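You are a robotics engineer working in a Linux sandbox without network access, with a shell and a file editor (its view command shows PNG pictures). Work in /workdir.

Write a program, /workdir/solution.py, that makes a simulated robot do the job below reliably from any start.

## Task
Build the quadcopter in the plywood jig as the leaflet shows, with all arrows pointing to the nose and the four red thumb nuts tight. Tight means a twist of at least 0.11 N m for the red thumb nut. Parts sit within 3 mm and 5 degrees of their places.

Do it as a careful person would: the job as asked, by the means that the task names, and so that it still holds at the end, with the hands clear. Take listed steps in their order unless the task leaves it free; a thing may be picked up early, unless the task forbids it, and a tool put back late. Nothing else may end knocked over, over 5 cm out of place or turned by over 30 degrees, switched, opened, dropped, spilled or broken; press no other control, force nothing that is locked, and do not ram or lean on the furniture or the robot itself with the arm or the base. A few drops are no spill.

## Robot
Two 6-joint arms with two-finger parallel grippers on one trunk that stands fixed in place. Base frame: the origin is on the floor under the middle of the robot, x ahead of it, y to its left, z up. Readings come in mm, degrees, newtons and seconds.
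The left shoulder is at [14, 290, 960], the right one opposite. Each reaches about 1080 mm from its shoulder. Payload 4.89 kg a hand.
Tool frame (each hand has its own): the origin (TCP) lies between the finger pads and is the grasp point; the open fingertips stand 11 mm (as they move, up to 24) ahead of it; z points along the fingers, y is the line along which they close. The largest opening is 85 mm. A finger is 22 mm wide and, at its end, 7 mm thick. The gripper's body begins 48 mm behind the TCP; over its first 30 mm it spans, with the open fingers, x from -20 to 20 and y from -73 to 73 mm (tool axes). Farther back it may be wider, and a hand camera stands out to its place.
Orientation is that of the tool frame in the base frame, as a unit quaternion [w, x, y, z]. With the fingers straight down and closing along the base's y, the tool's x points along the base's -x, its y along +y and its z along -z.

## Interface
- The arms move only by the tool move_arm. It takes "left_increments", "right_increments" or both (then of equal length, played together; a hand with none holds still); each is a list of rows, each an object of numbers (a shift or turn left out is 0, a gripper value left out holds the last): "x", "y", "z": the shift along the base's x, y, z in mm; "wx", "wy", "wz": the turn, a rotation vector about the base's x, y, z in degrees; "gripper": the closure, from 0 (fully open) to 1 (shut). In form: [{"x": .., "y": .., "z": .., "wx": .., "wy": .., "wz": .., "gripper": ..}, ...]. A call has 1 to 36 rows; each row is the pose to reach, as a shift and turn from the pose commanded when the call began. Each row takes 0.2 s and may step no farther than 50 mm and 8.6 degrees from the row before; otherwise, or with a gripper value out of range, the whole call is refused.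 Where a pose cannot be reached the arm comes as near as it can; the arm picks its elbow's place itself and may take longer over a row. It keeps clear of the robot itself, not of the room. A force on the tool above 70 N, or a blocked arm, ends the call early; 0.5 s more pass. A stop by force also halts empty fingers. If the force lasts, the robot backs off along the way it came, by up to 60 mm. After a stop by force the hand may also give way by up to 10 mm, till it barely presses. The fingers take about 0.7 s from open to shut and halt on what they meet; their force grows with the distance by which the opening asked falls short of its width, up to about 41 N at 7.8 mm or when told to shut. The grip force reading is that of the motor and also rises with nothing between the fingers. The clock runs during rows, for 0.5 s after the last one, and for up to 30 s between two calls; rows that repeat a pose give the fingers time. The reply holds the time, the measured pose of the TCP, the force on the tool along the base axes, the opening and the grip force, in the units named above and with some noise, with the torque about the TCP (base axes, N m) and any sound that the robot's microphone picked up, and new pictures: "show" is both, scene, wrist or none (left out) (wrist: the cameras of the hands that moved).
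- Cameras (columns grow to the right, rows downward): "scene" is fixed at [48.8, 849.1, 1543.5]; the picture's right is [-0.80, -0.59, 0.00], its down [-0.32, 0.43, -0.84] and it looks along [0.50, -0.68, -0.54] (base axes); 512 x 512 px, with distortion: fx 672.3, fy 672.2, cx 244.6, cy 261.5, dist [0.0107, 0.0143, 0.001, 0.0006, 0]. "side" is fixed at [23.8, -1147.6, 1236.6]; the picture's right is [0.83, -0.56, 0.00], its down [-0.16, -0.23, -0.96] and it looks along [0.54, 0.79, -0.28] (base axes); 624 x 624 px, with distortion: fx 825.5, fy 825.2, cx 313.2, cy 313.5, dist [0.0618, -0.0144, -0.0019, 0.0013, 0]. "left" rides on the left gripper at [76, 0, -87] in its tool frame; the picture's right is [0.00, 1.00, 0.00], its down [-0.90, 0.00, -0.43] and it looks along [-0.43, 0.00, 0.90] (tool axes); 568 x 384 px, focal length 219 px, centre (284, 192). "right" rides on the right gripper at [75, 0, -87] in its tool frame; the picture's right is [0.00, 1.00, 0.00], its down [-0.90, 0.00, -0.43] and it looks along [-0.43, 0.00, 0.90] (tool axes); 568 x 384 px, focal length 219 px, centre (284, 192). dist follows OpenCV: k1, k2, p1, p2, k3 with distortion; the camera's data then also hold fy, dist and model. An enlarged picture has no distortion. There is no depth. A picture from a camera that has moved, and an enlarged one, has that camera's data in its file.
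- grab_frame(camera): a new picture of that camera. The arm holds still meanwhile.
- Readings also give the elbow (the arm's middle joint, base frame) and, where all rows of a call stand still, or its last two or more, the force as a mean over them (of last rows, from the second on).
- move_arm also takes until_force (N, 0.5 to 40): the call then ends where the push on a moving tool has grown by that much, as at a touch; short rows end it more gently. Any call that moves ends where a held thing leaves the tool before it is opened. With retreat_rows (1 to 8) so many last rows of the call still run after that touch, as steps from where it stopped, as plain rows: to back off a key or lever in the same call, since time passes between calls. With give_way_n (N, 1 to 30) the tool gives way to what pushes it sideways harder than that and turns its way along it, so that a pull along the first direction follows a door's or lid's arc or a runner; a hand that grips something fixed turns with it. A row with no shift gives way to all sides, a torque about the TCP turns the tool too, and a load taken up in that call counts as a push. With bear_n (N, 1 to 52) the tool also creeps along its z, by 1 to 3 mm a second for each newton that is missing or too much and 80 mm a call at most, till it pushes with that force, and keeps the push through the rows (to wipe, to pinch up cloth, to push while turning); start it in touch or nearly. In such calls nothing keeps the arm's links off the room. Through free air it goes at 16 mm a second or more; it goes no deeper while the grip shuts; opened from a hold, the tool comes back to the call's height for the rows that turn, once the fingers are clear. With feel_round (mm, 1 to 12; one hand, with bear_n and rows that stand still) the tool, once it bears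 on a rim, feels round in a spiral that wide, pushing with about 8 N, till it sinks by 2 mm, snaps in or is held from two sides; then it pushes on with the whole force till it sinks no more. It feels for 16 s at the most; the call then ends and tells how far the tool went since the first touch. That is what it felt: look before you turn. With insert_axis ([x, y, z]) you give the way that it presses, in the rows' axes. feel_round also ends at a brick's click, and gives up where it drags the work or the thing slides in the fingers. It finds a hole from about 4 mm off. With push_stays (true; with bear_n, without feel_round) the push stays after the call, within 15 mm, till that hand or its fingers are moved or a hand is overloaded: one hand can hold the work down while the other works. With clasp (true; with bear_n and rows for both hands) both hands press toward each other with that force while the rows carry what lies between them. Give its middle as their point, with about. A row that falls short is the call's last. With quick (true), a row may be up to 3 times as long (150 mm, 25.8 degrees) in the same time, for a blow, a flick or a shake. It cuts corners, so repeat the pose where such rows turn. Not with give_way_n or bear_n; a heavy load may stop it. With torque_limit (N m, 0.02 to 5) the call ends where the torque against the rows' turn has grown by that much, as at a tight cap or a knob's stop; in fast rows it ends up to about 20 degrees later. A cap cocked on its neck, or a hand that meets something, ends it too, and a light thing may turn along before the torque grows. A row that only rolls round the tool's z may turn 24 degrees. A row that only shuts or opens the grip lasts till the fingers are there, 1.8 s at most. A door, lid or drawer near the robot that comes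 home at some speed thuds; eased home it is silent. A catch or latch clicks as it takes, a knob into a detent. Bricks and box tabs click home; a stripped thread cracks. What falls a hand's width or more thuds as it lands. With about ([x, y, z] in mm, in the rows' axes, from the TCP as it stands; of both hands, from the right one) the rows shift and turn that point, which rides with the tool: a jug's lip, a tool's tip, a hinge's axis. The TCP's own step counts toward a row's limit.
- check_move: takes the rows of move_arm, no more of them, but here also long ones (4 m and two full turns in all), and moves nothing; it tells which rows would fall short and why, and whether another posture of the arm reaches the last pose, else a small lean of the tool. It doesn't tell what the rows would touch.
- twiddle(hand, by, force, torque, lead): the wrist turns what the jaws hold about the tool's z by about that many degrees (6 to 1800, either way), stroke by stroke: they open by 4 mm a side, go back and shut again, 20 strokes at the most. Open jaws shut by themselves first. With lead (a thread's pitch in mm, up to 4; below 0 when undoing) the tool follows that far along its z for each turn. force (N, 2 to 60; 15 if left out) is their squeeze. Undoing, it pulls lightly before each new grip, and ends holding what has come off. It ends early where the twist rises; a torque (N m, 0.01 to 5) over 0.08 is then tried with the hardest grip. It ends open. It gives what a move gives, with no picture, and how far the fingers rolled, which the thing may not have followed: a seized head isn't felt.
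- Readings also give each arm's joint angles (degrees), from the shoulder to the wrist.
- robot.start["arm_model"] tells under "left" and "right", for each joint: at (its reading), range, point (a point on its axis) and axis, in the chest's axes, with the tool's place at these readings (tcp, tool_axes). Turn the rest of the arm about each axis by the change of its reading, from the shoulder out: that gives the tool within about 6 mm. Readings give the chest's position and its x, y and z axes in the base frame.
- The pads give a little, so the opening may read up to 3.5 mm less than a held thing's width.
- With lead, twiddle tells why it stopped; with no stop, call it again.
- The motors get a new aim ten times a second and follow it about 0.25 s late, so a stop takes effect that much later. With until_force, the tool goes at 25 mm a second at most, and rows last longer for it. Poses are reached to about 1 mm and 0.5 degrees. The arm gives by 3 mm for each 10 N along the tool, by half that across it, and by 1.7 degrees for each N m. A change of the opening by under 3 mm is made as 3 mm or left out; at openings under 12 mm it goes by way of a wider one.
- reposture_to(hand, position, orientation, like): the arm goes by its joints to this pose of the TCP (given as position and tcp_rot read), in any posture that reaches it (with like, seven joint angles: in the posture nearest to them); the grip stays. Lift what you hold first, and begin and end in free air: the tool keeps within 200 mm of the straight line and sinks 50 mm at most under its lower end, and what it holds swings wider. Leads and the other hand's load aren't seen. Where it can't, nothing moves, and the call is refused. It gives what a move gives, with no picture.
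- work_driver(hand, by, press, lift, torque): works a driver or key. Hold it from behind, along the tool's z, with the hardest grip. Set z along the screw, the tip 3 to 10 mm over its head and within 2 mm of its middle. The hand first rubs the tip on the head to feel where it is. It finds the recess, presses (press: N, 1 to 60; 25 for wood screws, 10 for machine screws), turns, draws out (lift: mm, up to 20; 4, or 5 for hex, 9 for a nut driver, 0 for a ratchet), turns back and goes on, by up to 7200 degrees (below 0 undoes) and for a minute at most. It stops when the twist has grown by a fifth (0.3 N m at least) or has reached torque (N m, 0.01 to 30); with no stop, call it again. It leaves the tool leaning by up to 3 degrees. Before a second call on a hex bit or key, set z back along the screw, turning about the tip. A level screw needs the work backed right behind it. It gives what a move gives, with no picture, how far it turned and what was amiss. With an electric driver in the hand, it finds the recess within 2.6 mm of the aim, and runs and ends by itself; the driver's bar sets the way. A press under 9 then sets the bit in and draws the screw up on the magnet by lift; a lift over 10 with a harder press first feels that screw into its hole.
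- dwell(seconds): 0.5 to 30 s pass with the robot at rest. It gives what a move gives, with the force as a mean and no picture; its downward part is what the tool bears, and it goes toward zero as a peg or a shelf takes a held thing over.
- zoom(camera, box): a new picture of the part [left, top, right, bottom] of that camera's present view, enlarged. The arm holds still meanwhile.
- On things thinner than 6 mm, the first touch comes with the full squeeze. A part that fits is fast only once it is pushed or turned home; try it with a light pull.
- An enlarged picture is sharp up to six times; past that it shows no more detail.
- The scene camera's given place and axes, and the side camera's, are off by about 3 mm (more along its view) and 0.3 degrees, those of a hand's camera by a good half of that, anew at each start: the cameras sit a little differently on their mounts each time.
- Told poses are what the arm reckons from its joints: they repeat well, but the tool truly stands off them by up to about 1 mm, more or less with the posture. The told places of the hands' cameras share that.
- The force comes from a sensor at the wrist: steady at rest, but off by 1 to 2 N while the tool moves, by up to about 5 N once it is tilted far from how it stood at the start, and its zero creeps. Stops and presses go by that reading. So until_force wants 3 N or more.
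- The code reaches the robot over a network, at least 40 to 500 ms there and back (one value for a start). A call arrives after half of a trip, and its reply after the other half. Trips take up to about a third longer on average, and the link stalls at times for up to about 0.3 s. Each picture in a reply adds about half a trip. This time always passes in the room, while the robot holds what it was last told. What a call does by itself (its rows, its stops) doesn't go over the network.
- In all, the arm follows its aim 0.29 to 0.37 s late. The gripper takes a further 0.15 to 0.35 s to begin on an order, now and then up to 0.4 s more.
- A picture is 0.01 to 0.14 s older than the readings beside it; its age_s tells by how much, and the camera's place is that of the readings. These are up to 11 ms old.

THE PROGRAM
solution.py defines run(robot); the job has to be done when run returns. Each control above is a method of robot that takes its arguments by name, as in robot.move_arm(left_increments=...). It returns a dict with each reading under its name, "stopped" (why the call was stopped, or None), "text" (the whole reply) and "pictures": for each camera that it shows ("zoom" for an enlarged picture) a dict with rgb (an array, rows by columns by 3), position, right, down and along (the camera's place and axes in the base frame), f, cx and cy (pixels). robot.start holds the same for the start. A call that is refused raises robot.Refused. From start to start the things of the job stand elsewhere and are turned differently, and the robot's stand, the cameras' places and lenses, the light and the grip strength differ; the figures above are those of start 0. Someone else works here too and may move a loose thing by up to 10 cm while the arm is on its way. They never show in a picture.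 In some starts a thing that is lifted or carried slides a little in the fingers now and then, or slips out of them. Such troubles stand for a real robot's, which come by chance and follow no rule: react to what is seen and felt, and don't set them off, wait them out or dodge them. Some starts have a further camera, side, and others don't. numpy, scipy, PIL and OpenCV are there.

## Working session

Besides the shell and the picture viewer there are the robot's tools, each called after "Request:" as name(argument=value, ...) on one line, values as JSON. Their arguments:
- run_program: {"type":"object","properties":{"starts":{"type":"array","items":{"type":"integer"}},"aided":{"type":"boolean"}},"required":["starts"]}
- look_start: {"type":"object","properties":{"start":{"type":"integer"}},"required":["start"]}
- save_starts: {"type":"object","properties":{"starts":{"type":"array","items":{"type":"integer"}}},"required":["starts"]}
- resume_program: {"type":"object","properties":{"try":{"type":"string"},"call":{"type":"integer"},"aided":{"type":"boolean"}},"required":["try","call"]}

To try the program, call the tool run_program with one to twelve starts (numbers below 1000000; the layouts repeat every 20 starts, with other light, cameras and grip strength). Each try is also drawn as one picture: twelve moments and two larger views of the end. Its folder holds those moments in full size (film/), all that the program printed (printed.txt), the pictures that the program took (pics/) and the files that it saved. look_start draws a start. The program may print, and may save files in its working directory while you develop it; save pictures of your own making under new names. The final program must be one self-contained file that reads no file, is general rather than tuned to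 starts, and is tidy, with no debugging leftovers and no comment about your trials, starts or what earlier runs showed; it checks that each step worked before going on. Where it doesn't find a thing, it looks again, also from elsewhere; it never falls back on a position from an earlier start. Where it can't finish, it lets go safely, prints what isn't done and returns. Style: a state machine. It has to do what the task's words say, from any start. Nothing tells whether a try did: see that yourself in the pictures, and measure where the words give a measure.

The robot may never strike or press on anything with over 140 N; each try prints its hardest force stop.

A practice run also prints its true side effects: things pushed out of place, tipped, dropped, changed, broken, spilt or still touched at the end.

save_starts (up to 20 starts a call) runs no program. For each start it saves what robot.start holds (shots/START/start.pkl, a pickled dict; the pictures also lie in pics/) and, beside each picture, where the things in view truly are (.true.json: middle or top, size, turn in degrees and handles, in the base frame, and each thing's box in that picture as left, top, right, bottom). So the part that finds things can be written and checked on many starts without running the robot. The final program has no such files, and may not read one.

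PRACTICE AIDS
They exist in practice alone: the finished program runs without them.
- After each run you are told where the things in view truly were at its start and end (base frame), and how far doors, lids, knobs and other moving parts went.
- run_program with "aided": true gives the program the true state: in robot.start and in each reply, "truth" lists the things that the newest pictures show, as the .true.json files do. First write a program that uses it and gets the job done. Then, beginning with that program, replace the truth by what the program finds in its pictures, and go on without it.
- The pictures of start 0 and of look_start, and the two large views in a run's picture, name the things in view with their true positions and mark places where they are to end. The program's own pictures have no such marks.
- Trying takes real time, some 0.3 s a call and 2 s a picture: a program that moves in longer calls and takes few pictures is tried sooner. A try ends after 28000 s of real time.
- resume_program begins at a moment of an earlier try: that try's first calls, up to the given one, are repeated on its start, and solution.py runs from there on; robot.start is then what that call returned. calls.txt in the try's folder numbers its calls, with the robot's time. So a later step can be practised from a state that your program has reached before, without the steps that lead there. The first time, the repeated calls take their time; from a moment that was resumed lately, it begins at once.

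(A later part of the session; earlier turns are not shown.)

```bash
cd /workdir; ls; wc -l src/*.py; ls dev | head -100; cat dev/mk.sh
```

```text
dev
pics
runs
shots
solution.py
src
start0
truth_list.py
v
    85 src/10_geometry.py
   132 src/20_shapes.py
   231 src/30_models.py
   138 src/40_vision.py
   185 src/45_finding.py
   159 src/47_fallen.py
   130 src/50_room.py
   140 src/55_planning.py
   284 src/60_bench.py
   142 src/70_hand.py
   468 src/80_builder.py
  2094 total
b
cal1.npy
cal2.pkl
cal8.pkl
colours.pkl
core.py
dbg.sh
det.pkl
e1.py
e2.py
e3.py
e4.py
ed.py
exp_collect.py
exp_drop.py
exp_torque.py
footer.py
geo.py
gripX.pkl
jigs.pkl
lg.py
mk.sh
mont.py
mounts.pkl
mv.py
pieces.py
plan.py
poses.pkl
reg.py
src_019
src_020
sum.sh
t1.py
t10.py
t11.py
t12.py
t13.py
t14.py
t15.py
t16.py
t17.py
t18.py
t19.py
t2.py
t20.py
t21.py
t22.py
t23.py
t24.py
t25.py
t26.py
t27.py
t28.py
t29.py
t3.py
t30.py
t31.py
t32.py
t33.py
t34.py
t35.py
t36.py
t37.py
t38.py
t39.py
t4.py
t40.py
t41.py
t42.py
t43.py
t44.py
t45.py
t46.py
t47.py
t48.py
t49.py
t5.py
t50.py
t51.py
t52.py
t53.py
t54.py
t55.py
t56.py
t57.py
t58.py
t59.py
t6.py
t7.py
t8.py
t9.py
tune.py
xlib.py
#!/bin/bash
# usage: mk.sh [stop] [resume-log resume-call]   |   mk.sh final
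cd /workdir
python - "$@" <<'P'
import sys,glob
src="\n\n\n".join(open(f).read().strip("\n") for f in sorted(glob.glob('src/*.py')))+"\n"
a=sys.argv[1:]
if a[:1]!=['final']:
    src+=f"\n_STOP={a[0] if a else 99}\n_RESUME={(a[1],int(a[2])) if len(a)>2 else None}\n"
    src+="_STATE_NAMES='find_jig survey search_again search_nearby search_fallen judge choose approach grasp lift align insert tighten release put_down put_back check finish recover back_off give_up'\n"+open('dev/footer.py').read()+''.join(open(f'dev/exp_{e}.py').read() for e in __import__('os').environ.get('EXP','').split())
compile(src,'solution.py','exec'); open('solution.py','w').write(src); print(len(src.split('\n')),'lines')
P
```

```bash
cd /workdir; cat src/80_builder.py
```

```text
# ---------------------------------------------------------------- the state machine

PARKED = {"left": shift(400, 470, 1080) @ FINGERS_DOWN, "right": shift(380, -440, 1080) @ FINGERS_DOWN}
# Where to look for the jig, in the base frame.
JIG_STATIONS = [("left", 780, 100), ("left", 640, 300), ("right", 780, -200), ("left", 600, 0), ("right", 600, -300)]
# Where to look for parts, in the jig's frame: at first, and for what did not show from there.
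SURVEY_STATIONS = [("left", 85, -220), ("left", -60, -220), ("left", -60, 0), ("left", 85, 0),
                   ("right", 85, 280), ("right", -60, 280), ("right", -230, 300)]
OTHER_STATIONS = [("right", 10, 370), ("right", 140, 360), ("right", -150, 370), ("right", -150, 180), ("right", 10, 160),
                  ("right", 140, 140), ("left", 140, -90), ("left", 10, -110), ("left", -130, -100), ("left", -130, -310),
                  ("left", 10, -330), ("left", 140, -310)]

WELL_SEEN = 0.62
SEAT_TOLERANCE = 2.2
NUT_PERCH = 4.5  # how far above its seat a nut meets the thread
THREAD_PITCH, TIGHT_TORQUE, FINAL_TORQUE = 0.7, 0.125, 0.2


def overlooks(target, yaw, height, least_slant=0):
    """Tool poses whose camera sees a target from a height, ever less steeply."""
    return [level_pose(*target, yaw) @ turn(y=-slant) @ shift(-45, 0, height / np.cos(np.radians(slant)))
            @ FINGERS_DOWN @ shift(*-place(CAMERA)) for slant in range(least_slant, 50, 5)]


def overlook(side, *view):
    """The steepest of these poses that the arm's reach allows."""
    tools = overlooks(*view)
    return next((tool for tool in tools if strain(side, tool) < 2), tools[-1])


def way_up(tool):
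    """The steepest direction that is square to the line on which the fingers close."""
    return unit(UP - tool[2, 1] * tool[:3, 1])


class Builder:
    """Each state is a method that gives the next state."""

    def __init__(self, robot):
        self.robot = robot
        self.hands = {side: Hand(robot, side) for side in SIDES}
        self.hand, self.parked = self.hands["left"], set()
        self.bench = self.part = self.seat = self.plan = None
        self.held = None  # the held part's pose in the tool frame, as last measured
        self.gripped = None  # the same when it was taken, or after it last slid
        self.tries = Counter()  # since the last part was fitted
        self.trouble = None

    def run(self):
        state = self.find_jig
        while state:
            try:
                state = state()
            except Dropped:
                state = self.recover
            except (Halted, self.robot.Refused):
                state = self.report if self.exhausted("halt", 10) else self.back_off

    def exhausted(self, what, most):
        """Count a try.  Gives whether it is one too many."""
        self.tries[what] += 1
        return self.tries[what] > most

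    # ------------------------------------------------------------ getting about

    def use(self, side):
        """Work with this hand from now on, with the other one out of the way."""
        for other in SIDES:
            if other != side:
                self.park(other)
        self.parked.discard(side)
        self.hand = self.hands[side]

    def park(self, side):
        if side not in self.parked:
            self.hand = self.hands[side]
            self.travel(PARKED[side])
            self.parked.add(side)

    def raised(self, tool):
        """The tool pose, raised as far as needed to pass over everything on the bench."""
        points = hand_solid(0, WIDE_OPEN).corners
        if self.held is not None:
            points = np.r_[points, apply(self.held, self.part.solid.corners)]
        board = self.bench.jig[2, 3] if self.bench else BOARD_LEVEL
        return shift(z=max(0, board + CARRY_HEIGHT - apply(tool, points)[:, 2].min())) @ tool

    def forward(self, tool):
        """The tool pose, drawn as far from the leaflet as needed to turn freely."""
        if not self.bench:
            return tool
        return shift(*max(0, -30 - self.bench.local(place(tool))[0]) * self.bench.jig[:3, 0]) @ tool

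    def travel(self, goal, opening=None):
        """Go up, across and down to a tool pose."""
        hand, pace = self.hand, 40 if self.held is None else 22
        start, end = self.raised(hand.aim), self.raised(goal)
        far = norm(difference(end, start)[:2]) > 120 or norm(difference(end, start)[3:]) > 20
        route = [start, self.forward(start), self.forward(end), end] if far else [start, end]
        across = [self.raised(pose) for a, b in zip(route, route[1:]) if norm(difference(a, b)) > 1
                  for pose in line(hand.side, a, b, 0.8 * pace)]
        if norm(difference(start, hand.aim)) > 3 and opening is not None:
            hand.move(start)
        hand.move(start, *across, goal, pace=pace, opening=opening)

    def rise(self):
        self.hand.move(self.raised(shift(z=10) @ self.hand.aim), pace=12)

    def back_off(self):
        """A move was cut short.  Try it once more, and then another way."""
        self.rise()
        if self.trouble or self.tries["halt"] > 6:
            return self.give_up("the arm is blocked")
        if self.held is not None:
            return self.put_back if self.tries["halt"] % 2 == 0 else self.align if self.seat else self.put_down
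        if self.plan:
            self.blame_grasp()
        return self.choose if self.bench else self.find_jig

    # ------------------------------------------------------------ finding the work

    def find_jig(self):
        for side, x, y in JIG_STATIONS:
            self.use(side)
            self.travel(overlook(side, (x, y, BOARD_LEVEL), 0, 350, 15), WIDE_OPEN)
            self.hand.calibrate()
            views = [self.hand.view(box) for box in SURVEY_BOXES]
            for match in search(JIG, list(map(Colours, views)), (x - 170, y - 300), (x + 200, y + 300), BOARD_LEVEL, 2):
                fit = fit_edges(JIG.edges, match.pose, views, (8, 8, 8, 0.05, 0.05, 4), (8, 5, 3, 2, 1, 0.6))
                if match.score > 0.55 and fit.support > 0.4 and fit.count > 100:
                    self.bench = Bench(fit.pose)
                    return self.survey
        return self.give_up("the jig was not found")

    def scan(self, side, x, y, height=320):
        """Views of the bench around a place in the jig's frame."""
        jig = self.bench.jig
        self.use(side)
        self.travel(overlook(side, apply(jig, [x, y, -BOARD_THICKNESS]), heading(jig) + 180, height), WIDE_OPEN)
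        self.hand.calibrate()
        return [self.hand.view(box) for box in SURVEY_BOXES]

    def survey(self):
        bench = self.bench
        scans = [self.scan(*station) for station in SURVEY_STATIONS]
        bench.measure_surroundings([view for views in scans for view in views])
        bench.take_stock([part for views in scans for part in bench.sight(MODELS, views)], [])
        return self.choose

    def look_for(self, kind, stations, height):
        """Take stock from one station after another.  Gives whether all parts of this kind are known well."""
        bench = self.bench
        for station in stations:
            views = self.scan(*station, height)
            bench.take_stock(bench.sight({seat.kind for seat in bench.empty_seats()}, views), views)
            if not bench.missing()[kind] and all(part.score > WELL_SEEN for part in bench.loose if part.kind == kind):
                return True
        return False

    def station_over(self, part):
        x, y, _ = np.clip(self.bench.local(part.middle), [-230, -330, 0], [140, 370, 0])
        return self.hand.side, x, y

    def search_nearby(self):
        """The part is not where it was thought to be: it may have been moved."""
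        if self.part.fallen or self.exhausted("nearby", 1):
            return self.search_fallen
        self.bench.loose.remove(self.part)
        return self.choose if self.look_for(self.part.kind, [self.station_over(self.part)], 320) else self.search_fallen

    def search_again(self):
        """No part of the present step is known, or none can be taken."""
        kind = self.bench.next_seats()[0].kind
        if self.exhausted("search", 4):
            return self.give_up(f"the {kind} was not found" if self.bench.missing()[kind] else f"the {kind} cannot be taken")
        for part in self.bench.loose:
            part.score = min(part.score, 0.5) if part.kind == kind else part.score
        if self.tries["search"] == 3:
            self.part, self.seat = Part(kind, self.bench.jig), None
            return self.search_fallen
        stations, height = (OTHER_STATIONS, 250) if self.tries["search"] == 2 else (SURVEY_STATIONS, 320)
        self.look_for(kind, sorted(stations, key=lambda station: station[0] != self.hand.side), height)
        return self.choose

    def search_fallen(self):
        """Look for the part in any attitude: where it was last, and then farther and farther off."""
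        bench, lost, here = self.bench, self.part, self.station_over(self.part)
        bench.loose = [part for part in bench.loose if part.kind != lost.kind or part.score > WELL_SEEN and not part.clashes(lost)]
        for station in sorted([here, *SURVEY_STATIONS, *OTHER_STATIONS], key=lambda station: norm(np.subtract(station[1:], here[1:]))):
            if not bench.missing()[lost.kind]:
                break
            strays = bench.strays(lost.kind, self.scan(*station), apply(bench.jig, [*station[1:], 0]), 200, 6)
            strays.sort(key=lambda stray: norm(stray.middle - lost.middle) / 500 - stray.score)
            for part in filter(None, (bench.identify(stray, self.views_around(stray)) for stray in strays[:2])):
                self.part, part.fallen, part.tight = part, True, lost.tight
                bench.loose.append(part)
                return self.judge if self.seat else self.choose
        return self.choose

    def views_around(self, part):
        """Close views of a part from up to three sides."""
        yaw, height = heading(self.bench.jig) + 180, 230 if part.kind in LONG_PARTS else 170
        obstacles, routes = self.bench.obstacles(), {side: [] for side in SIDES}
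        for side, aside in itertools.product(SIDES, ((0, 0.65, 0), (-0.4, 0, 0), (0, -0.65, 0))):
            tools = map(self.raised, overlooks(part.middle + height * apply(turn(z=yaw), aside), yaw, height))
            routes[side] += itertools.islice(
                (tool for tool in tools if strain(side, tool) < 3 and not crowding(tool, hand_solid(0, WIDE_OPEN), obstacles)), 1)
        self.use(max(SIDES, key=lambda side: (len(routes[side]), side == self.hand.side)))
        views = []
        for tool in routes[self.hand.side]:
            self.travel(tool, WIDE_OPEN)
            views.append(self.hand.look(part.corners, margin=40))
        return views

    # ------------------------------------------------------------ picking up

    def prejudice(self, side, grasp):
        """A cost for changing hands, and for a grasp that has failed."""
        return 1.0 * (side != self.hand.side) + 3 * self.tries[grasp.grip] + 2 * self.tries[side, grasp.tilt, grasp.opening]

    def blame_grasp(self):
        grasp = self.plan.grasp
        self.tries.update([grasp.grip, (self.plan.side, grasp.tilt, grasp.opening)])

    def choose(self):
        seats = self.bench.next_seats()
        if not seats:
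            return self.finish
        if self.exhausted("choice", 16):
            return self.give_up(f"the {seats[0].kind} could not be fitted")
        move = self.bench.next_move(self.prejudice)
        if not move:
            return self.search_again
        self.part, self.seat, self.plan = move
        return self.approach

    def look_from_above(self):
        """A view of the part from a pose over the grasp that shows as much of it as may be."""
        hand, part, grasp = self.hand, self.part, self.plan.grasp
        obstacles, solid = self.bench.obstacles(), hand_solid(grasp.opening, grasp.opening)
        above = self.raised(self.plan.start @ grasp.pose)
        aside = [shift(*up * UP - way * unit(above[:3, 0] * [1, 1, 0])) @ above for up in (0, 60) for way in (60, 30, 0)]
        aside = [pose for pose in aside if strain(hand.side, pose) < 6 and not crowding(pose, solid, obstacles)]
        points = apply(part.pose, part.model.edges.points)
        self.travel(max(aside + [above], key=lambda pose: min(share_in_view(pose, points), 0.8)), grasp.opening)
        return hand.look(part.corners, margin=25)

    def approach(self):
        """Look at the part from above, then from just over the grasp."""
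        self.use(self.plan.side)
        hand, part, grasp, first = self.hand, self.part, self.plan.grasp, self.look_from_above()
        planned, variant = part.pose, inverse(part.pose) @ self.plan.start
        if part.toppled:
            score = attitude_score(part.kind, self.bench.evidence(part.kind, [first], part), planned)
        else:
            score, part.pose = refine(part.kind, planned, [Colours(first)])
        if score < (0.3 if part.fallen else 0.45):
            self.blame_grasp()
            return self.search_nearby
        if norm(difference(part.pose, planned)) > 7:
            return self.choose
        tool = part.pose @ variant @ grasp.pose
        hover = shift(*22 * way_up(tool)) @ tool
        hand.move(self.raised(hover), hover)
        if not part.toppled:
            second = hand.look(part.corners)
            spread = (2, 2, 3, 2, 2, 3) if part.kind in LONG_PARTS else (2, 2, 2, 0.1, 0.1, 3)
            fit = fit_edges(part.model.edges, part.pose, [first, second], spread, (2, 1.5, 1, 0.6, 0.4))
            if fit_edges(part.model.edges, fit.pose, [second], (0.3,) * 6, (0.6, 0.4)).support < 0.4:
                self.blame_grasp()
                return self.search_fallen if self.exhausted("doubt", 1) else self.choose
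            part.pose = fit.pose
        self.plan = self.plan._replace(start=part.pose @ variant)
        return self.grasp

    def grasp(self):
        hand, grasp = self.hand, self.plan.grasp
        tool = self.plan.start @ grasp.pose
        hand.feel_down(tool, [(4, 2.5), (-grasp.grip.deeper, 1.5)], 5, way_up(tool))
        if hand.pose[2, 3] - tool[2, 3] < 2:
            if hand.shut_on(grasp.width):
                held = inverse(hand.pose) @ self.plan.start
                centring = -place(held @ grasp.pose)[1]
                self.held = self.gripped = shift(y=centring) @ held
                return self.lift
            hand.open_to(grasp.opening)
        self.blame_grasp()
        self.rise()
        return self.search_fallen if self.part.fallen else self.choose

    def measure_held(self):
        """Measure how the part lies in the hand.  Gives whether it is there.  A pinched one is only felt."""
        hand, model = self.hand, self.part.model
        if self.plan.grasp.is_pinch:
            return True
        points = apply(hand.pose @ self.held, model.edges.points)
        shown = ~hidden(place(hand.pose @ CAMERA), points, [(hand.pose, gripper_blocks(hand.held_width))])
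        fit, has_moved = track_held(model, hand.look(points[shown] if shown.any() else points, margin=9), self.gripped)
        if fit.support < 0.35:
            return False
        self.held = fit.pose
        if has_moved:
            self.gripped = fit.pose
        return True

    def lift(self):
        self.hand.move(shift(z=30) @ self.hand.aim, pace=8)
        if not self.measure_held():
            return self.put_back
        return self.align if self.seat else self.put_down

    def recover(self):
        """The part has slipped out: it may have gone down its guides, or it lies below the hand."""
        self.part.pose = self.hand.pose @ self.held
        self.held, self.hand.held_width = None, 0.0
        if self.trouble:
            return self.finish
        over_seat = self.seat and norm(difference(self.part.pose, self.goal())[:2]) < 5
        return self.release if over_seat else self.search_fallen

    # ------------------------------------------------------------ putting down

    def holding_at(self, pose, height=0.0):
        """The tool pose that holds the part at a height over a pose."""
        return shift(z=height) @ pose @ inverse(self.held)

    def put_back(self):
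        """Return the part to where it was taken, to take it anew."""
        self.blame_grasp()
        self.plan = self.plan._replace(goal=self.plan.start)
        self.seat = None
        return self.put_down

    def put_down(self):
        goal = self.plan.goal
        self.travel(self.holding_at(goal, 15))
        self.measure_held()
        self.hand.feel_down(self.holding_at(goal), [(4, 3), (-5, 1)], force=4)
        self.part.pose = goal
        return self.release

    def release(self):
        self.held = None
        self.hand.open_to(min(self.plan.grasp.opening, self.plan.grasp.width + 9))
        self.rise()
        if self.trouble:
            return self.finish
        return self.check if self.seat else self.search_fallen if self.plan.grasp.is_pinch else self.choose

    # ------------------------------------------------------------ fitting

    def goal(self):
        """The seat's pose as last measured, in the variant that was planned."""
        return min(variants(self.seat.kind, self.bench.plate @ self.seat.pose),
                   key=lambda pose: norm(difference(pose, self.plan.goal)))

    def short(self):
        """How far the held part is above its seat."""
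        return (self.hand.pose @ self.held)[2, 3] - self.goal()[2, 3]

    def look_at_work(self):
        """A view of the assembly or the empty jig, with what the held part hides of it."""
        points = apply(self.bench.plate, spots((-80, 80), (60,), 0) if self.bench.fitted else spots((-125, 125), (125,), -8))
        view = self.hand.look(points[apply(inverse(self.hand.pose), points)[:, 0] > -150])
        return view, [(view.tool @ self.held, self.part.model.blocks)]

    def align(self):
        """Measure the work from two heights over the seat, and the part in the hand."""
        rise = self.seat.rise
        self.travel(self.raised(self.holding_at(self.goal(), rise + 25)))
        self.measure_held()
        sights = [self.look_at_work()]
        self.bench.measure_work(sights)
        self.hand.move(self.holding_at(self.goal(), rise + 7), pace=12)
        self.bench.measure_work(sights + [self.look_at_work()])
        return self.insert if self.measure_held() else self.put_back

    def lower(self, pose, force):
        """Lower the held part to a pose until a touch.  Gives whether it has come home."""
        self.hand.feel_down(self.holding_at(pose), [(self.seat.rise - 3, 1), (4, 3), (-6, 1)], force)
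        return self.short() < (NUT_PERCH + 1.7 if self.seat.kind == "thumb nut" else SEAT_TOLERANCE)

    def insert(self):
        """Lower the part onto its guides: gently, then firmly, and in a later try feeling round for them."""
        hand, rise = self.hand, self.seat.rise
        home = self.lower(self.goal(), 5) or self.lower(self.goal(), 8)
        if not home and self.measure_held() and self.tries["insert"] and self.short() > rise / 2:
            hand.feel_round()
            felt = difference(hand.pose @ self.held, self.goal())
            home = norm(felt[:2]) < 3 and self.lower(shift(*felt[:2]) @ self.goal(), 8)
        if self.seat.kind == "thumb nut" and home:
            return self.tighten
        if home or self.short() < rise / 2 and self.seat.kind != "thumb nut":
            return self.release
        hand.move(self.holding_at(self.goal(), rise + 7), pace=5)
        if self.exhausted("insert", 2):
            del self.tries["insert"]
            return self.put_back
        return self.align

    def tighten(self):
        """Run the nut down its stud, from a grip square to the stud, until the wrist feels the torque."""
        hand, grasp = self.hand, self.plan.grasp
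        square = self.held is not None and norm(difference(self.held, inverse(grasp.pose))) < 2
        height = np.clip(self.part.pose[2, 3] - self.goal()[2, 3] if self.held is None else self.short(), 3, 6)
        self.held = None
        for call in range(5):
            if call or not square:
                hand.open_to(grasp.width + 9)
                hand.move(shift(z=max(height, 1)) @ self.goal() @ grasp.pose, pace=5)
            reply = hand.twiddle(by=1800, force=20, torque=TIGHT_TORQUE, lead=THREAD_PITCH)
            height -= THREAD_PITCH * float(reply["fingers rolled"]) / 360
            if "torque asked" in (reply["stopped"] or ""):
                hand.twiddle(by=120, force=20, torque=FINAL_TORQUE, lead=THREAD_PITCH)
                self.part.tight = True
                break
        return self.release

    def check(self):
        """Look for the part on its guides."""
        bench, part, goal = self.bench, self.part, self.goal()
        view = self.hand.look(apply(goal, part.solid.corners), margin=30)
        bench.measure_work([(view, [(goal, part.model.blocks)])])
        fit = measure_on_guides(part.model, view, self.goal(), self.seat.rise, [other.body for other in bench.seated(bench.fitted)])
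        part.pose = fit.pose
        return self.judge if fit.support > 0.35 else self.search_fallen

    def judge(self):
        """Count the part as fitted if it lies in its seat, and a nut if it is tight there."""
        bench, part, goal = self.bench, self.part, self.goal()
        offset = (part.corners - apply(goal, part.solid.corners)).mean(0)
        angle = min(norm(difference(pose, goal)[3:]) for pose in variants(part.kind, part.pose))
        if norm(offset[:2]) > 3 or angle > 12:
            part.tight = False
        elif part.kind == "thumb nut" and offset[2] < self.seat.rise and (offset[2] > 2.8 or not part.tight):
            if self.exhausted("tighten", 3):
                return self.give_up("a thumb nut does not go tight")
            self.use(self.plan.side)
            self.travel(self.raised(goal @ self.plan.grasp.pose))
            return self.tighten
        elif offset[2] <= 2.8:
            bench.loose.remove(part)
            bench.fitted.append(self.seat)
            self.tries.clear()
        return self.choose

    # ------------------------------------------------------------ ending

    def give_up(self, trouble):
        self.trouble = self.trouble or trouble
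        return self.finish if self.held is None else self.put_back

    def finish(self):
        for side in (self.hand.side, *SIDES):
            self.park(side)
        return self.report

    def report(self):
        left = Counter(seat.kind for seat in (self.bench.empty_seats() if self.bench else SEATS))
        if left:
            print(f"Stopped because {self.trouble or 'the arm is blocked'}.  Not fitted:",
                  ", ".join(f"{count} x {kind}" for kind, count in left.items()))
        else:
            print("The quadcopter is built and its four thumb nuts are tight.")


def run(robot):
    Builder(robot).run()
```

```bash
cd /workdir; cat src/60_bench.py src/70_hand.py
```

```text
# ---------------------------------------------------------------- what is known about the bench

TRAY_THICKNESS = 6.5
# In the jig's frame: where loose parts may lie, and places to put one down, nearest first.
BENCH_LOW, BENCH_HIGH = np.array([-340.0, -420.0]), np.array([205.0, 455.0])
SPOTS = sorted((spot for spot in itertools.product(range(-15, 176, 30), range(-330, 391, 30)) if norm(spot) > 80), key=norm)
FURNITURE_SOLID, JIG_SOLID, LEAFLET_SOLID = Solid(FURNITURE), Solid(JIG.blocks), Solid(LEAFLET.blocks)

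TOPPLED = 35.0  # the lean beyond which a part is not known by its edges
UPRIGHT, ON_ITS_SIDE = [np.eye(4)], [turn(x=90), turn(x=-90)]
LETTING_GO = shift(z=6)  # a pinched part may be let go this far above the ground

# With no seat, the part is only put down elsewhere.
Move = namedtuple("Move", "part seat plan")


class Part:
    def __init__(self, kind, pose, score=1.0):
        self.kind, self.pose, self.score = kind, pose, score
        self.model, self.solid = MODELS[kind], part_solid(kind)
        self.fallen = self.tight = False

    @property
    def toppled(self):
        return lean(self.pose) > TOPPLED

    @property
    def heart(self):
        return apply(self.pose, self.model.lumps[0].corners.mean(0))

    @property
    def middle(self):
        return apply(self.pose, (self.solid.low + self.solid.high) / 2)

    @property
    def corners(self):
        return apply(self.pose, self.solid.corners)

    @property
    def body(self):
        return self.pose, self.model.blocks

    def obstacle(self):
        return Obstacle(self.pose, self.solid)

    def clashes(self, other):
        """Whether this sighting is likely to be a piece of another part, or the same part again."""
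        if {self.kind, other.kind} == {"stud plate", "battery deck"} or self.kind == other.kind:
            return norm((self.middle - other.middle)[:2]) < min(1.8 * self.solid.high[1], 20)
        flattened = other.solid.blocks + [[0, 0, -50], [0, 0, 50]]
        return self.model.round and distance(apply(inverse(other.pose), [self.middle]), flattened) < 2


class Bench:
    """The jig, what is fitted in it and what lies around it."""

    def __init__(self, jig):
        self.jig = jig
        self.plate = jig @ shift(z=RAIL_TOP)
        self.leaflet = self.leaflet_at(-155)
        self.trays = np.zeros((0, 3))
        self.loose, self.fitted = [], []

    # ------------------------------------------------------------ places

    @property
    def level(self):
        return self.jig[2, 3] - BOARD_THICKNESS

    def local(self, points):
        return apply(inverse(self.jig), points)

    def ground(self, point):
        """The height of the board, a tray or the bench under a point."""
        if np.abs(self.local(point)[:2]).max() < 126:
            return self.jig[2, 3]
        on_tray = np.count_nonzero(np.linalg.norm((self.trays - point)[:, :2], axis=1) < 12) > 20
        return self.level + TRAY_THICKNESS * on_tray

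    def on_bench(self, points):
        """Whether points lie over the part of the bench that the leaflet leaves free."""
        local, sheet = self.local(points)[..., :2], apply(inverse(self.leaflet), points)
        return ((local > BENCH_LOW) & (local < BENCH_HIGH)).all(-1) & ((sheet[..., 2] > 0) | (sheet[..., 1] > 212))

    def leaflet_at(self, x):
        return self.jig @ shift(x, -64, -BOARD_THICKNESS) @ turn(y=60)

    def seated(self, seats):
        """The parts as they lie in these seats."""
        return [Part(seat.kind, self.plate @ seat.pose) for seat in seats]

    def obstacles(self, *but):
        fixed = [Obstacle(self.jig, FURNITURE_SOLID), Obstacle(self.jig, JIG_SOLID), Obstacle(self.leaflet, LEAFLET_SOLID),
                 Obstacle(np.eye(4), points=self.trays)]
        return fixed + [part.obstacle() for part in self.seated(self.fitted) + self.loose if part not in but]

    # ------------------------------------------------------------ progress

    def empty_seats(self):
        return [seat for seat in SEATS if seat not in self.fitted]

    def next_seats(self):
        """The seats that the first unfinished step has left."""
        empty = self.empty_seats()
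        return [seat for seat in empty if any(seat in step and empty[0] in step for step in STEPS)]

    def missing(self):
        """How many of each kind are neither fitted nor known to lie about."""
        return COUNTS - Counter(thing.kind for thing in self.fitted + self.loose)

    # ------------------------------------------------------------ measuring

    def relocate(self, measured, expected):
        """Correct the jig and the plate by what one of them was found to be off."""
        correction = measured @ inverse(expected)
        self.jig, self.plate = correction @ self.jig, correction @ self.plate

    def measure_work(self, sights):
        """Measure the assembly, or else the empty jig, in (view, bodies that hide it) sights."""
        parts = self.seated(self.fitted)
        pieces = [(moved(part.model.edges, seat.pose), [other.body for other in parts if other is not part])
                  for seat, part in zip(self.fitted, parts)] or [(moved(JIG.edges, inverse(self.plate) @ self.jig), [])]
        pieces = [(view, edges, bodies + more) for view, more in sights for edges, bodies in pieces]
        fit = fit_pieces(pieces, self.plate, (2, 2, 1.5, 0.05, 0.05, 0.5), (2.5, 1.5, 1, 0.6, 0.4))
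        if fit.support < 0.5:
            fit = max(fit, fit_pieces(pieces, self.plate, (8, 8, 1.5, 0.05, 0.05, 3), (12, 8, 6, 4, 2.5, 1.5, 1, 0.6, 0.4)),
                      key=lambda fit: fit.support)
        if fit.support > 0.35:
            self.relocate(fit.pose, self.plate)

    def measure_surroundings(self, views):
        """Measure the jig, the leaflet and the trays in views from high above."""
        self.relocate(fit_edges(JIG.edges, self.jig, views, (3, 3, 3, 0.02, 0.02, 1), (3, 2, 1, 0.6)).pose, self.jig)
        leaflet = max((fit_edges(LEAFLET.edges, self.leaflet_at(x), views, (15, 15, 0.1, 0.01, 0.01, 3), (16, 10, 6, 3, 2, 1),
                                 axes=self.jig[:3, :3]) for x in (-155, -172)), key=lambda fit: fit.support)
        if leaflet.support > 0.4:
            self.leaflet = leaflet.pose
        reach = apply(self.jig, [(x, y, 0) for x, y in itertools.product(*zip(BENCH_LOW, BENCH_HIGH))])
        xs, ys = (np.arange(low, high, 4.0) for low, high in zip(reach.min(0)[:2], reach.max(0)[:2]))
        wood = plan_view(map(Colours, views), "wood", xs, ys, self.level + TRAY_THICKNESS) > 0.6
        rows, columns = np.nonzero(cv2.morphologyEx(wood.astype(np.uint8), cv2.MORPH_OPEN, np.ones((3, 3))))
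        points = np.c_[xs[rows], ys[columns], np.full(len(rows), self.level + TRAY_THICKNESS)]
        self.trays = points[self.on_bench(points) & (np.abs(self.local(points)[:, :2]).max(1) > 136)]

    def sight(self, kinds, views):
        """The upright parts of these kinds that seem to show in views from one place."""
        colours, eye, found = [Colours(view) for view in views], views[0].eye, []
        frame = list(itertools.product(*zip((0, 0), PICTURE_SIZE)))
        seen = np.concatenate([view.on_level(frame, self.level)[:, :2] for view in views])
        for kind in kinds:
            most = COUNTS[kind] + (4 if kind == "spacer" else 1)
            for score, pose in search(MODELS[kind], colours, seen.min(0), seen.max(0), self.level + LONG_PARTS.get(kind, 0), most):
                if score > 0.6:
                    rise = 0 if kind in LONG_PARTS else self.ground(place(pose)) - self.level
                    match = refine(kind, shift(*(eye - place(pose)) * rise / (eye[2] - pose[2, 3])) @ pose, colours)
                    found.append(Part(kind, match.pose, match.score))
        return found

    def take_stock(self, sightings, views):
        """Keep the best of the known parts and new sightings.  One that the views don't confirm counts for little."""
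        for part in self.loose:
            if any(view.sees(part.corners).all() for view in views):
                part.score = min(part.score, 0.4)
        candidates, self.loose = self.loose + sightings, []
        for part in sorted(candidates, key=lambda part: -part.score - 0.3 * (not part.model.round)):
            if (self.missing()[part.kind] and part.score > 0.35 and self.on_bench(part.middle)
                    and not any(part.clashes(other) for other in self.loose + self.seated(self.fitted))):
                self.loose.append(part)

    def evidence(self, kind, views, *but):
        known = [(self.jig, JIG.lumps)] + [(part.pose, part.model.lumps) for part in self.seated(self.fitted) + self.loose
                                           if part not in but]
        return [Evidence(kind, view, known) for view in views]

    def strays(self, kind, views, point, radius, most):
        """What may be an unaccounted part of a kind, in any attitude, around a point."""
        evidence = self.evidence(kind, views)
        matches = [find_attitude(kind, evidence, heart, self.level)
                   for heart in likely_places(kind, evidence, point, radius, self.level, self.on_bench, most)]
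        return sorted((Part(kind, pose, score) for score, pose in matches if score > 0.25), key=lambda part: -part.score)

    def identify(self, stray, views):
        """The part that close views from several sides show near a stray, or None."""
        parts = self.strays(stray.kind, views, stray.heart, 50, 3)
        if not parts:
            return None
        part = parts[0]
        if not part.toppled:
            fit = polish(part.kind, part.pose, views, [other.body for other in self.seated(self.fitted)])
            if fit.support > 0.5:
                part.pose, part.score = fit.pose, max(part.score, fit.support)
        lowest = min(apply(part.pose, np.concatenate([lump.corners for lump in part.model.lumps])), key=lambda point: point[2])
        if abs(lowest[2] - self.ground(lowest)) < 2.5:
            part.pose = shift(z=self.ground(lowest) - lowest[2]) @ part.pose
        return part if part.score > 0.5 else None

    # ------------------------------------------------------------ planning

    def next_move(self, prejudice):
        """The Move that fits a part of the present step, or else one that makes that possible, or None."""
        wanted = [part for part in self.loose if part.kind in (seat.kind for seat in self.next_seats())]
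        fallen = [part for part in wanted if part.fallen]
        return (fallen and self.move_one_of(fallen, prejudice)) or self.move_one_of(wanted, prejudice)

    def move_one_of(self, parts, prejudice):
        pairs = [(part, seat) for seat in self.next_seats() for part in parts if part.kind == seat.kind]
        transfers = functools.cache(lambda part: Transfers(part.kind, part.pose, self.obstacles(part), prejudice))
        moves = [Move(part, seat, self.plan_fitting(part, transfers(part), seat)) for part, seat in pairs if not part.toppled]
        moves = [move for move in moves if move.plan]
        if moves:
            choices = Counter(move.part for move in moves)
            return min(moves, key=lambda move: (choices[move.part], move.plan.cost))
        in_the_way = [other for part, seat in pairs for other in self.blockers(part, seat)]
        neighbours = [other for part in parts for other in self.loose if other is not part
                      and (other.obstacle().gap(part.pose, part.solid) < AMPLE_GAP or norm(other.middle - part.middle) < 70)]
        for part in dict.fromkeys(in_the_way + parts + neighbours):
            plan = self.plan_putting_down(part, transfers(part))
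            if plan:
                return Move(part, None, plan)
        return None

    def blockers(self, part, seat):
        """The other loose parts that lie where a part is to go."""
        return [other for other in self.loose
                if other is not part and other.obstacle().gap(self.plate @ seat.pose, part.solid) < 1.5]

    def plan_fitting(self, part, transfers, seat):
        if self.blockers(part, seat):
            return None
        return transfers.best(grasps(part.kind), [(0, self.plate @ seat.pose)], screw_on=part.kind == "thumb nut")

    def free_places(self, part, attitudes):
        """For each spot on the board or the bare bench with room for a part, its poses there."""
        taken = self.obstacles(part)[2:] + [other.obstacle() for other in self.seated(self.empty_seats())]
        middle = (part.solid.low + part.solid.high) / 2
        rests = [attitude @ shift(*-middle) for attitude in attitudes]
        rests = [shift(z=-apply(rest, part.solid.corners)[:, 2].min()) @ rest for rest in rests]
        yaws = [0] if part.model.round and attitudes is UPRIGHT else range(0, 360, 45)
        for x, y in SPOTS:
            poses = []
            for yaw, rest in itertools.product(yaws, rests):
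                pose = self.jig @ level_pose(x, y, 0, yaw) @ rest
                from_middle = np.abs(self.local(apply(pose, part.solid.edges))[:, :2]).max(1)
                on_board = from_middle.max() < 122
                pose = pose if on_board else shift(z=-BOARD_THICKNESS) @ pose
                if ((on_board or from_middle.min() > 134) and self.on_bench(apply(pose, 1.1 * part.solid.corners)).all()
                        and all(obstacle.gap(pose, part.solid) > 6 for obstacle in taken)):
                    poses.append(pose)
            if poses and norm((apply(poses[0], middle) - part.middle)[:2]) > 40:
                yield poses

    def plan_putting_down(self, part, transfers):
        """A plan to put a part down where it is in nobody's way, or None.

        It is to end upright where it can be taken to a seat, or else on its side where it can be set upright.
        """
        kind, obstacles = part.kind, transfers.obstacles
        seats = [seat for seat in self.empty_seats() if seat.kind == kind]
        upright = list(itertools.islice(self.free_places(part, UPRIGHT), 14))

        def to_a_seat(start):
            onward = Transfers(kind, start, obstacles)
            return next(filter(None, (self.plan_fitting(part, onward, seat) for seat in seats)), None)

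        def to_upright(start):
            return Transfers(kind, start, obstacles).best(pinches(kind), [(0, LETTING_GO @ pose) for poses in upright[:3] for pose in poses])

        return (self.plan_stopover(transfers, grasps(kind), upright, np.eye(4), to_a_seat)
                or self.plan_stopover(transfers, pinches(kind), upright, LETTING_GO, to_a_seat)
                or part.toppled and self.plan_stopover(
                    transfers, pinches(kind), itertools.islice(self.free_places(part, ON_ITS_SIDE), 6), LETTING_GO, to_upright))

    @staticmethod
    def plan_stopover(transfers, choices, places, above, plan_onward):
        """The best of the first few plans to one of these places from which there is a plan onward, or None."""
        options = []
        for poses in places:
            for plan in filter(None, (transfers.best(choices, [(0, above @ pose)]) for pose in poses)):
                plan = plan._replace(goal=inverse(above) @ plan.goal)
                onward = plan_onward(plan.goal)
                options += [(plan.cost + onward.cost, plan)] if onward else []
            if len(options) > 5:
                break
        return min(options, key=lambda option: option[0])[1] if options else None
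# ---------------------------------------------------------------- one arm with its gripper and camera

ROWS_PER_CALL = 36
FINGER_BOXES = ([142, 192, 426, 384], [213, 288, 355, 384])
SURVEY_BOXES = ([40, 20, 324, 212], [244, 20, 528, 212])
PAD_GIVE = 4.5  # the opening may read this much less than a held part's width


def share_in_view(tool, points):
    """How many of the points would be in the picture of a hand at this pose (0 to 1)."""
    local = apply(inverse(tool @ CAMERA), points)
    return (np.abs(FOCAL * local[:, :2]) < PICTURE_SIZE / 2 * local[:, 2:]).all(1).mean()


class Halted(Exception):
    """A move through what should be free air was cut short."""


class Dropped(Exception):
    """The held part is no longer between the fingers."""


class Hand:
    def __init__(self, robot, side):
        self.robot, self.side = robot, side
        self.mount = None
        self.offset = np.zeros(6)  # from the told pose to the one that the camera's data imply
        self.held_width = 0.0
        self.note(robot.start)
        self.lose_track()

    def note(self, reply):
        w, x, y, z = reply[f"{self.side}_tcp_rot"]
        self.told = shift(*reply[f"{self.side}_position"])
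        self.told[:3, :3] = Rotation.from_quat([x, y, z, w]).as_matrix()
        self.opening = reply[f"{self.side}_width"]
        return reply

    def lose_track(self):
        """The commanded pose is not known any more.  The readings after the next free moves will tell it."""
        self.commanded, self.free_moves = self.told, 0

    @property
    def pose(self):
        """Where the tool is."""
        return nudged(self.told, self.offset)

    @property
    def aim(self):
        """Where the tool was last sent.  The arm takes a pose only to about a millimetre."""
        return nudged(self.commanded, self.offset)

    # ------------------------------------------------------------ moving

    def play(self, poses, opening=None, **options):
        """Run one call with a row for each pose.  Gives why it was stopped, or None."""
        steps = [difference(pose, self.aim) for pose in poses]
        rows = [dict(zip(("x", "y", "z", "wx", "wy", "wz"), step.round(3).tolist())) for step in steps]
        if opening is not None:
            rows[0]["gripper"] = float(np.clip(1 - opening / WIDE_OPEN, 0, 1))
        reply = self.note(self.robot.move_arm(**{f"{self.side}_increments": rows}, **options))
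        self.commanded, stopped = nudged(self.commanded, steps[-1]), reply["stopped"]
        if self.held_width and self.opening < self.held_width - PAD_GIVE:
            self.lose_track()
            raise Dropped
        if stopped and "as was asked" in stopped:
            self.commanded[2, 3] = self.told[2, 3]
        elif stopped or "bear_n" in options or "out of reach" in reply["text"]:
            self.lose_track()
        return stopped

    def move(self, *poses, pace=40.0, opening=None):
        """Go through free air by way of these poses."""
        path = [self.aim]
        for pose in poses:
            path += line(self.side, path[-1], pose, pace) if norm(difference(pose, path[-1])) > 0.01 else []
        path = path[1:] + path[-1:]
        while path:
            count = sum(1 for _ in itertools.takewhile(
                lambda pose: norm(difference(pose, self.aim)[3:]) < 160, path[:ROWS_PER_CALL]))
            stopped = self.play(path[:count], opening)
            if stopped or norm(difference(path[count - 1], self.pose)) > 15:
                self.lose_track()
                raise Halted(stopped or "the arm fell short")
            path, opening = path[count:], None
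        self.free_moves += 1
        self.commanded = nudged(self.commanded, max(0.2, 1 / self.free_moves) * difference(self.told, self.commanded))

    def feel_down(self, tool, legs, force, way=UP):
        """Go down along a line to a tool pose until a touch.  A leg is (height over it, step size)."""
        heights = [(place(self.aim) - place(tool)) @ way] * 3
        for end, step in legs:
            if end < heights[-1]:
                heights += np.linspace(heights[-1], end, int(np.ceil((heights[-1] - end) / step)) + 1)[1:].tolist()
        path = [shift(*height * way) @ tool for height in heights]
        return any(self.play(path[first:first + ROWS_PER_CALL], until_force=force)
                   for first in range(0, len(path), ROWS_PER_CALL))

    def feel_round(self):
        """Bear down and circle until the held part sinks."""
        self.play([self.aim] * 3, bear_n=8, feel_round=2.5, insert_axis=[0, 0, -1])

    def twiddle(self, **options):
        reply = self.note(self.robot.twiddle(hand=self.side, **options))
        self.held_width = 0.0
        self.lose_track()
        return reply

    def shut_on(self, width):
        """Shut the fingers.  Gives whether they met something of that width."""
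        self.play([self.aim] * 2, opening=0)
        self.held_width = width if -PAD_GIVE < self.opening - width < 2 else 0.0
        return bool(self.held_width)

    def open_to(self, opening):
        self.held_width = 0.0
        self.play([self.aim] * 2, opening)

    # ------------------------------------------------------------ looking

    def picture(self, box):
        picture = self.robot.zoom(camera=self.side, box=[int(round(edge)) for edge in box])["pictures"]["zoom"]
        self.offset = difference(View(picture).tool, self.told)
        return picture

    def view(self, box):
        return View(self.picture(box), CAMERA if self.mount is None else self.mount, max(self.opening, self.held_width))

    def look(self, points, margin=6.0):
        """A view enlarged to take in these points, with a margin in mm."""
        local = apply(inverse(self.pose @ (CAMERA if self.mount is None else self.mount)), points)
        depths = np.maximum(local[:, 2:], 20)
        low = np.maximum((PICTURE_SIZE / 2 + FOCAL * (local[:, :2] - margin) / depths).min(0), 0)
        high = np.minimum((PICTURE_SIZE / 2 + FOCAL * (local[:, :2] + margin) / depths).max(0), PICTURE_SIZE)
        size = PICTURE_SIZE * np.clip(((high - low) / PICTURE_SIZE).max(), 1 / 6, 1)
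        corner = np.clip((low + high - size) / 2, 0, PICTURE_SIZE - size)
        return self.view([*corner, *(corner + size)])

    def calibrate(self):
        """Find out how the camera sits on the hand, if that is not known yet."""
        if self.mount is None and self.opening > WIDE_OPEN - 1:
            self.mount = camera_mount([self.picture(box) for box in FINGER_BOXES])
```

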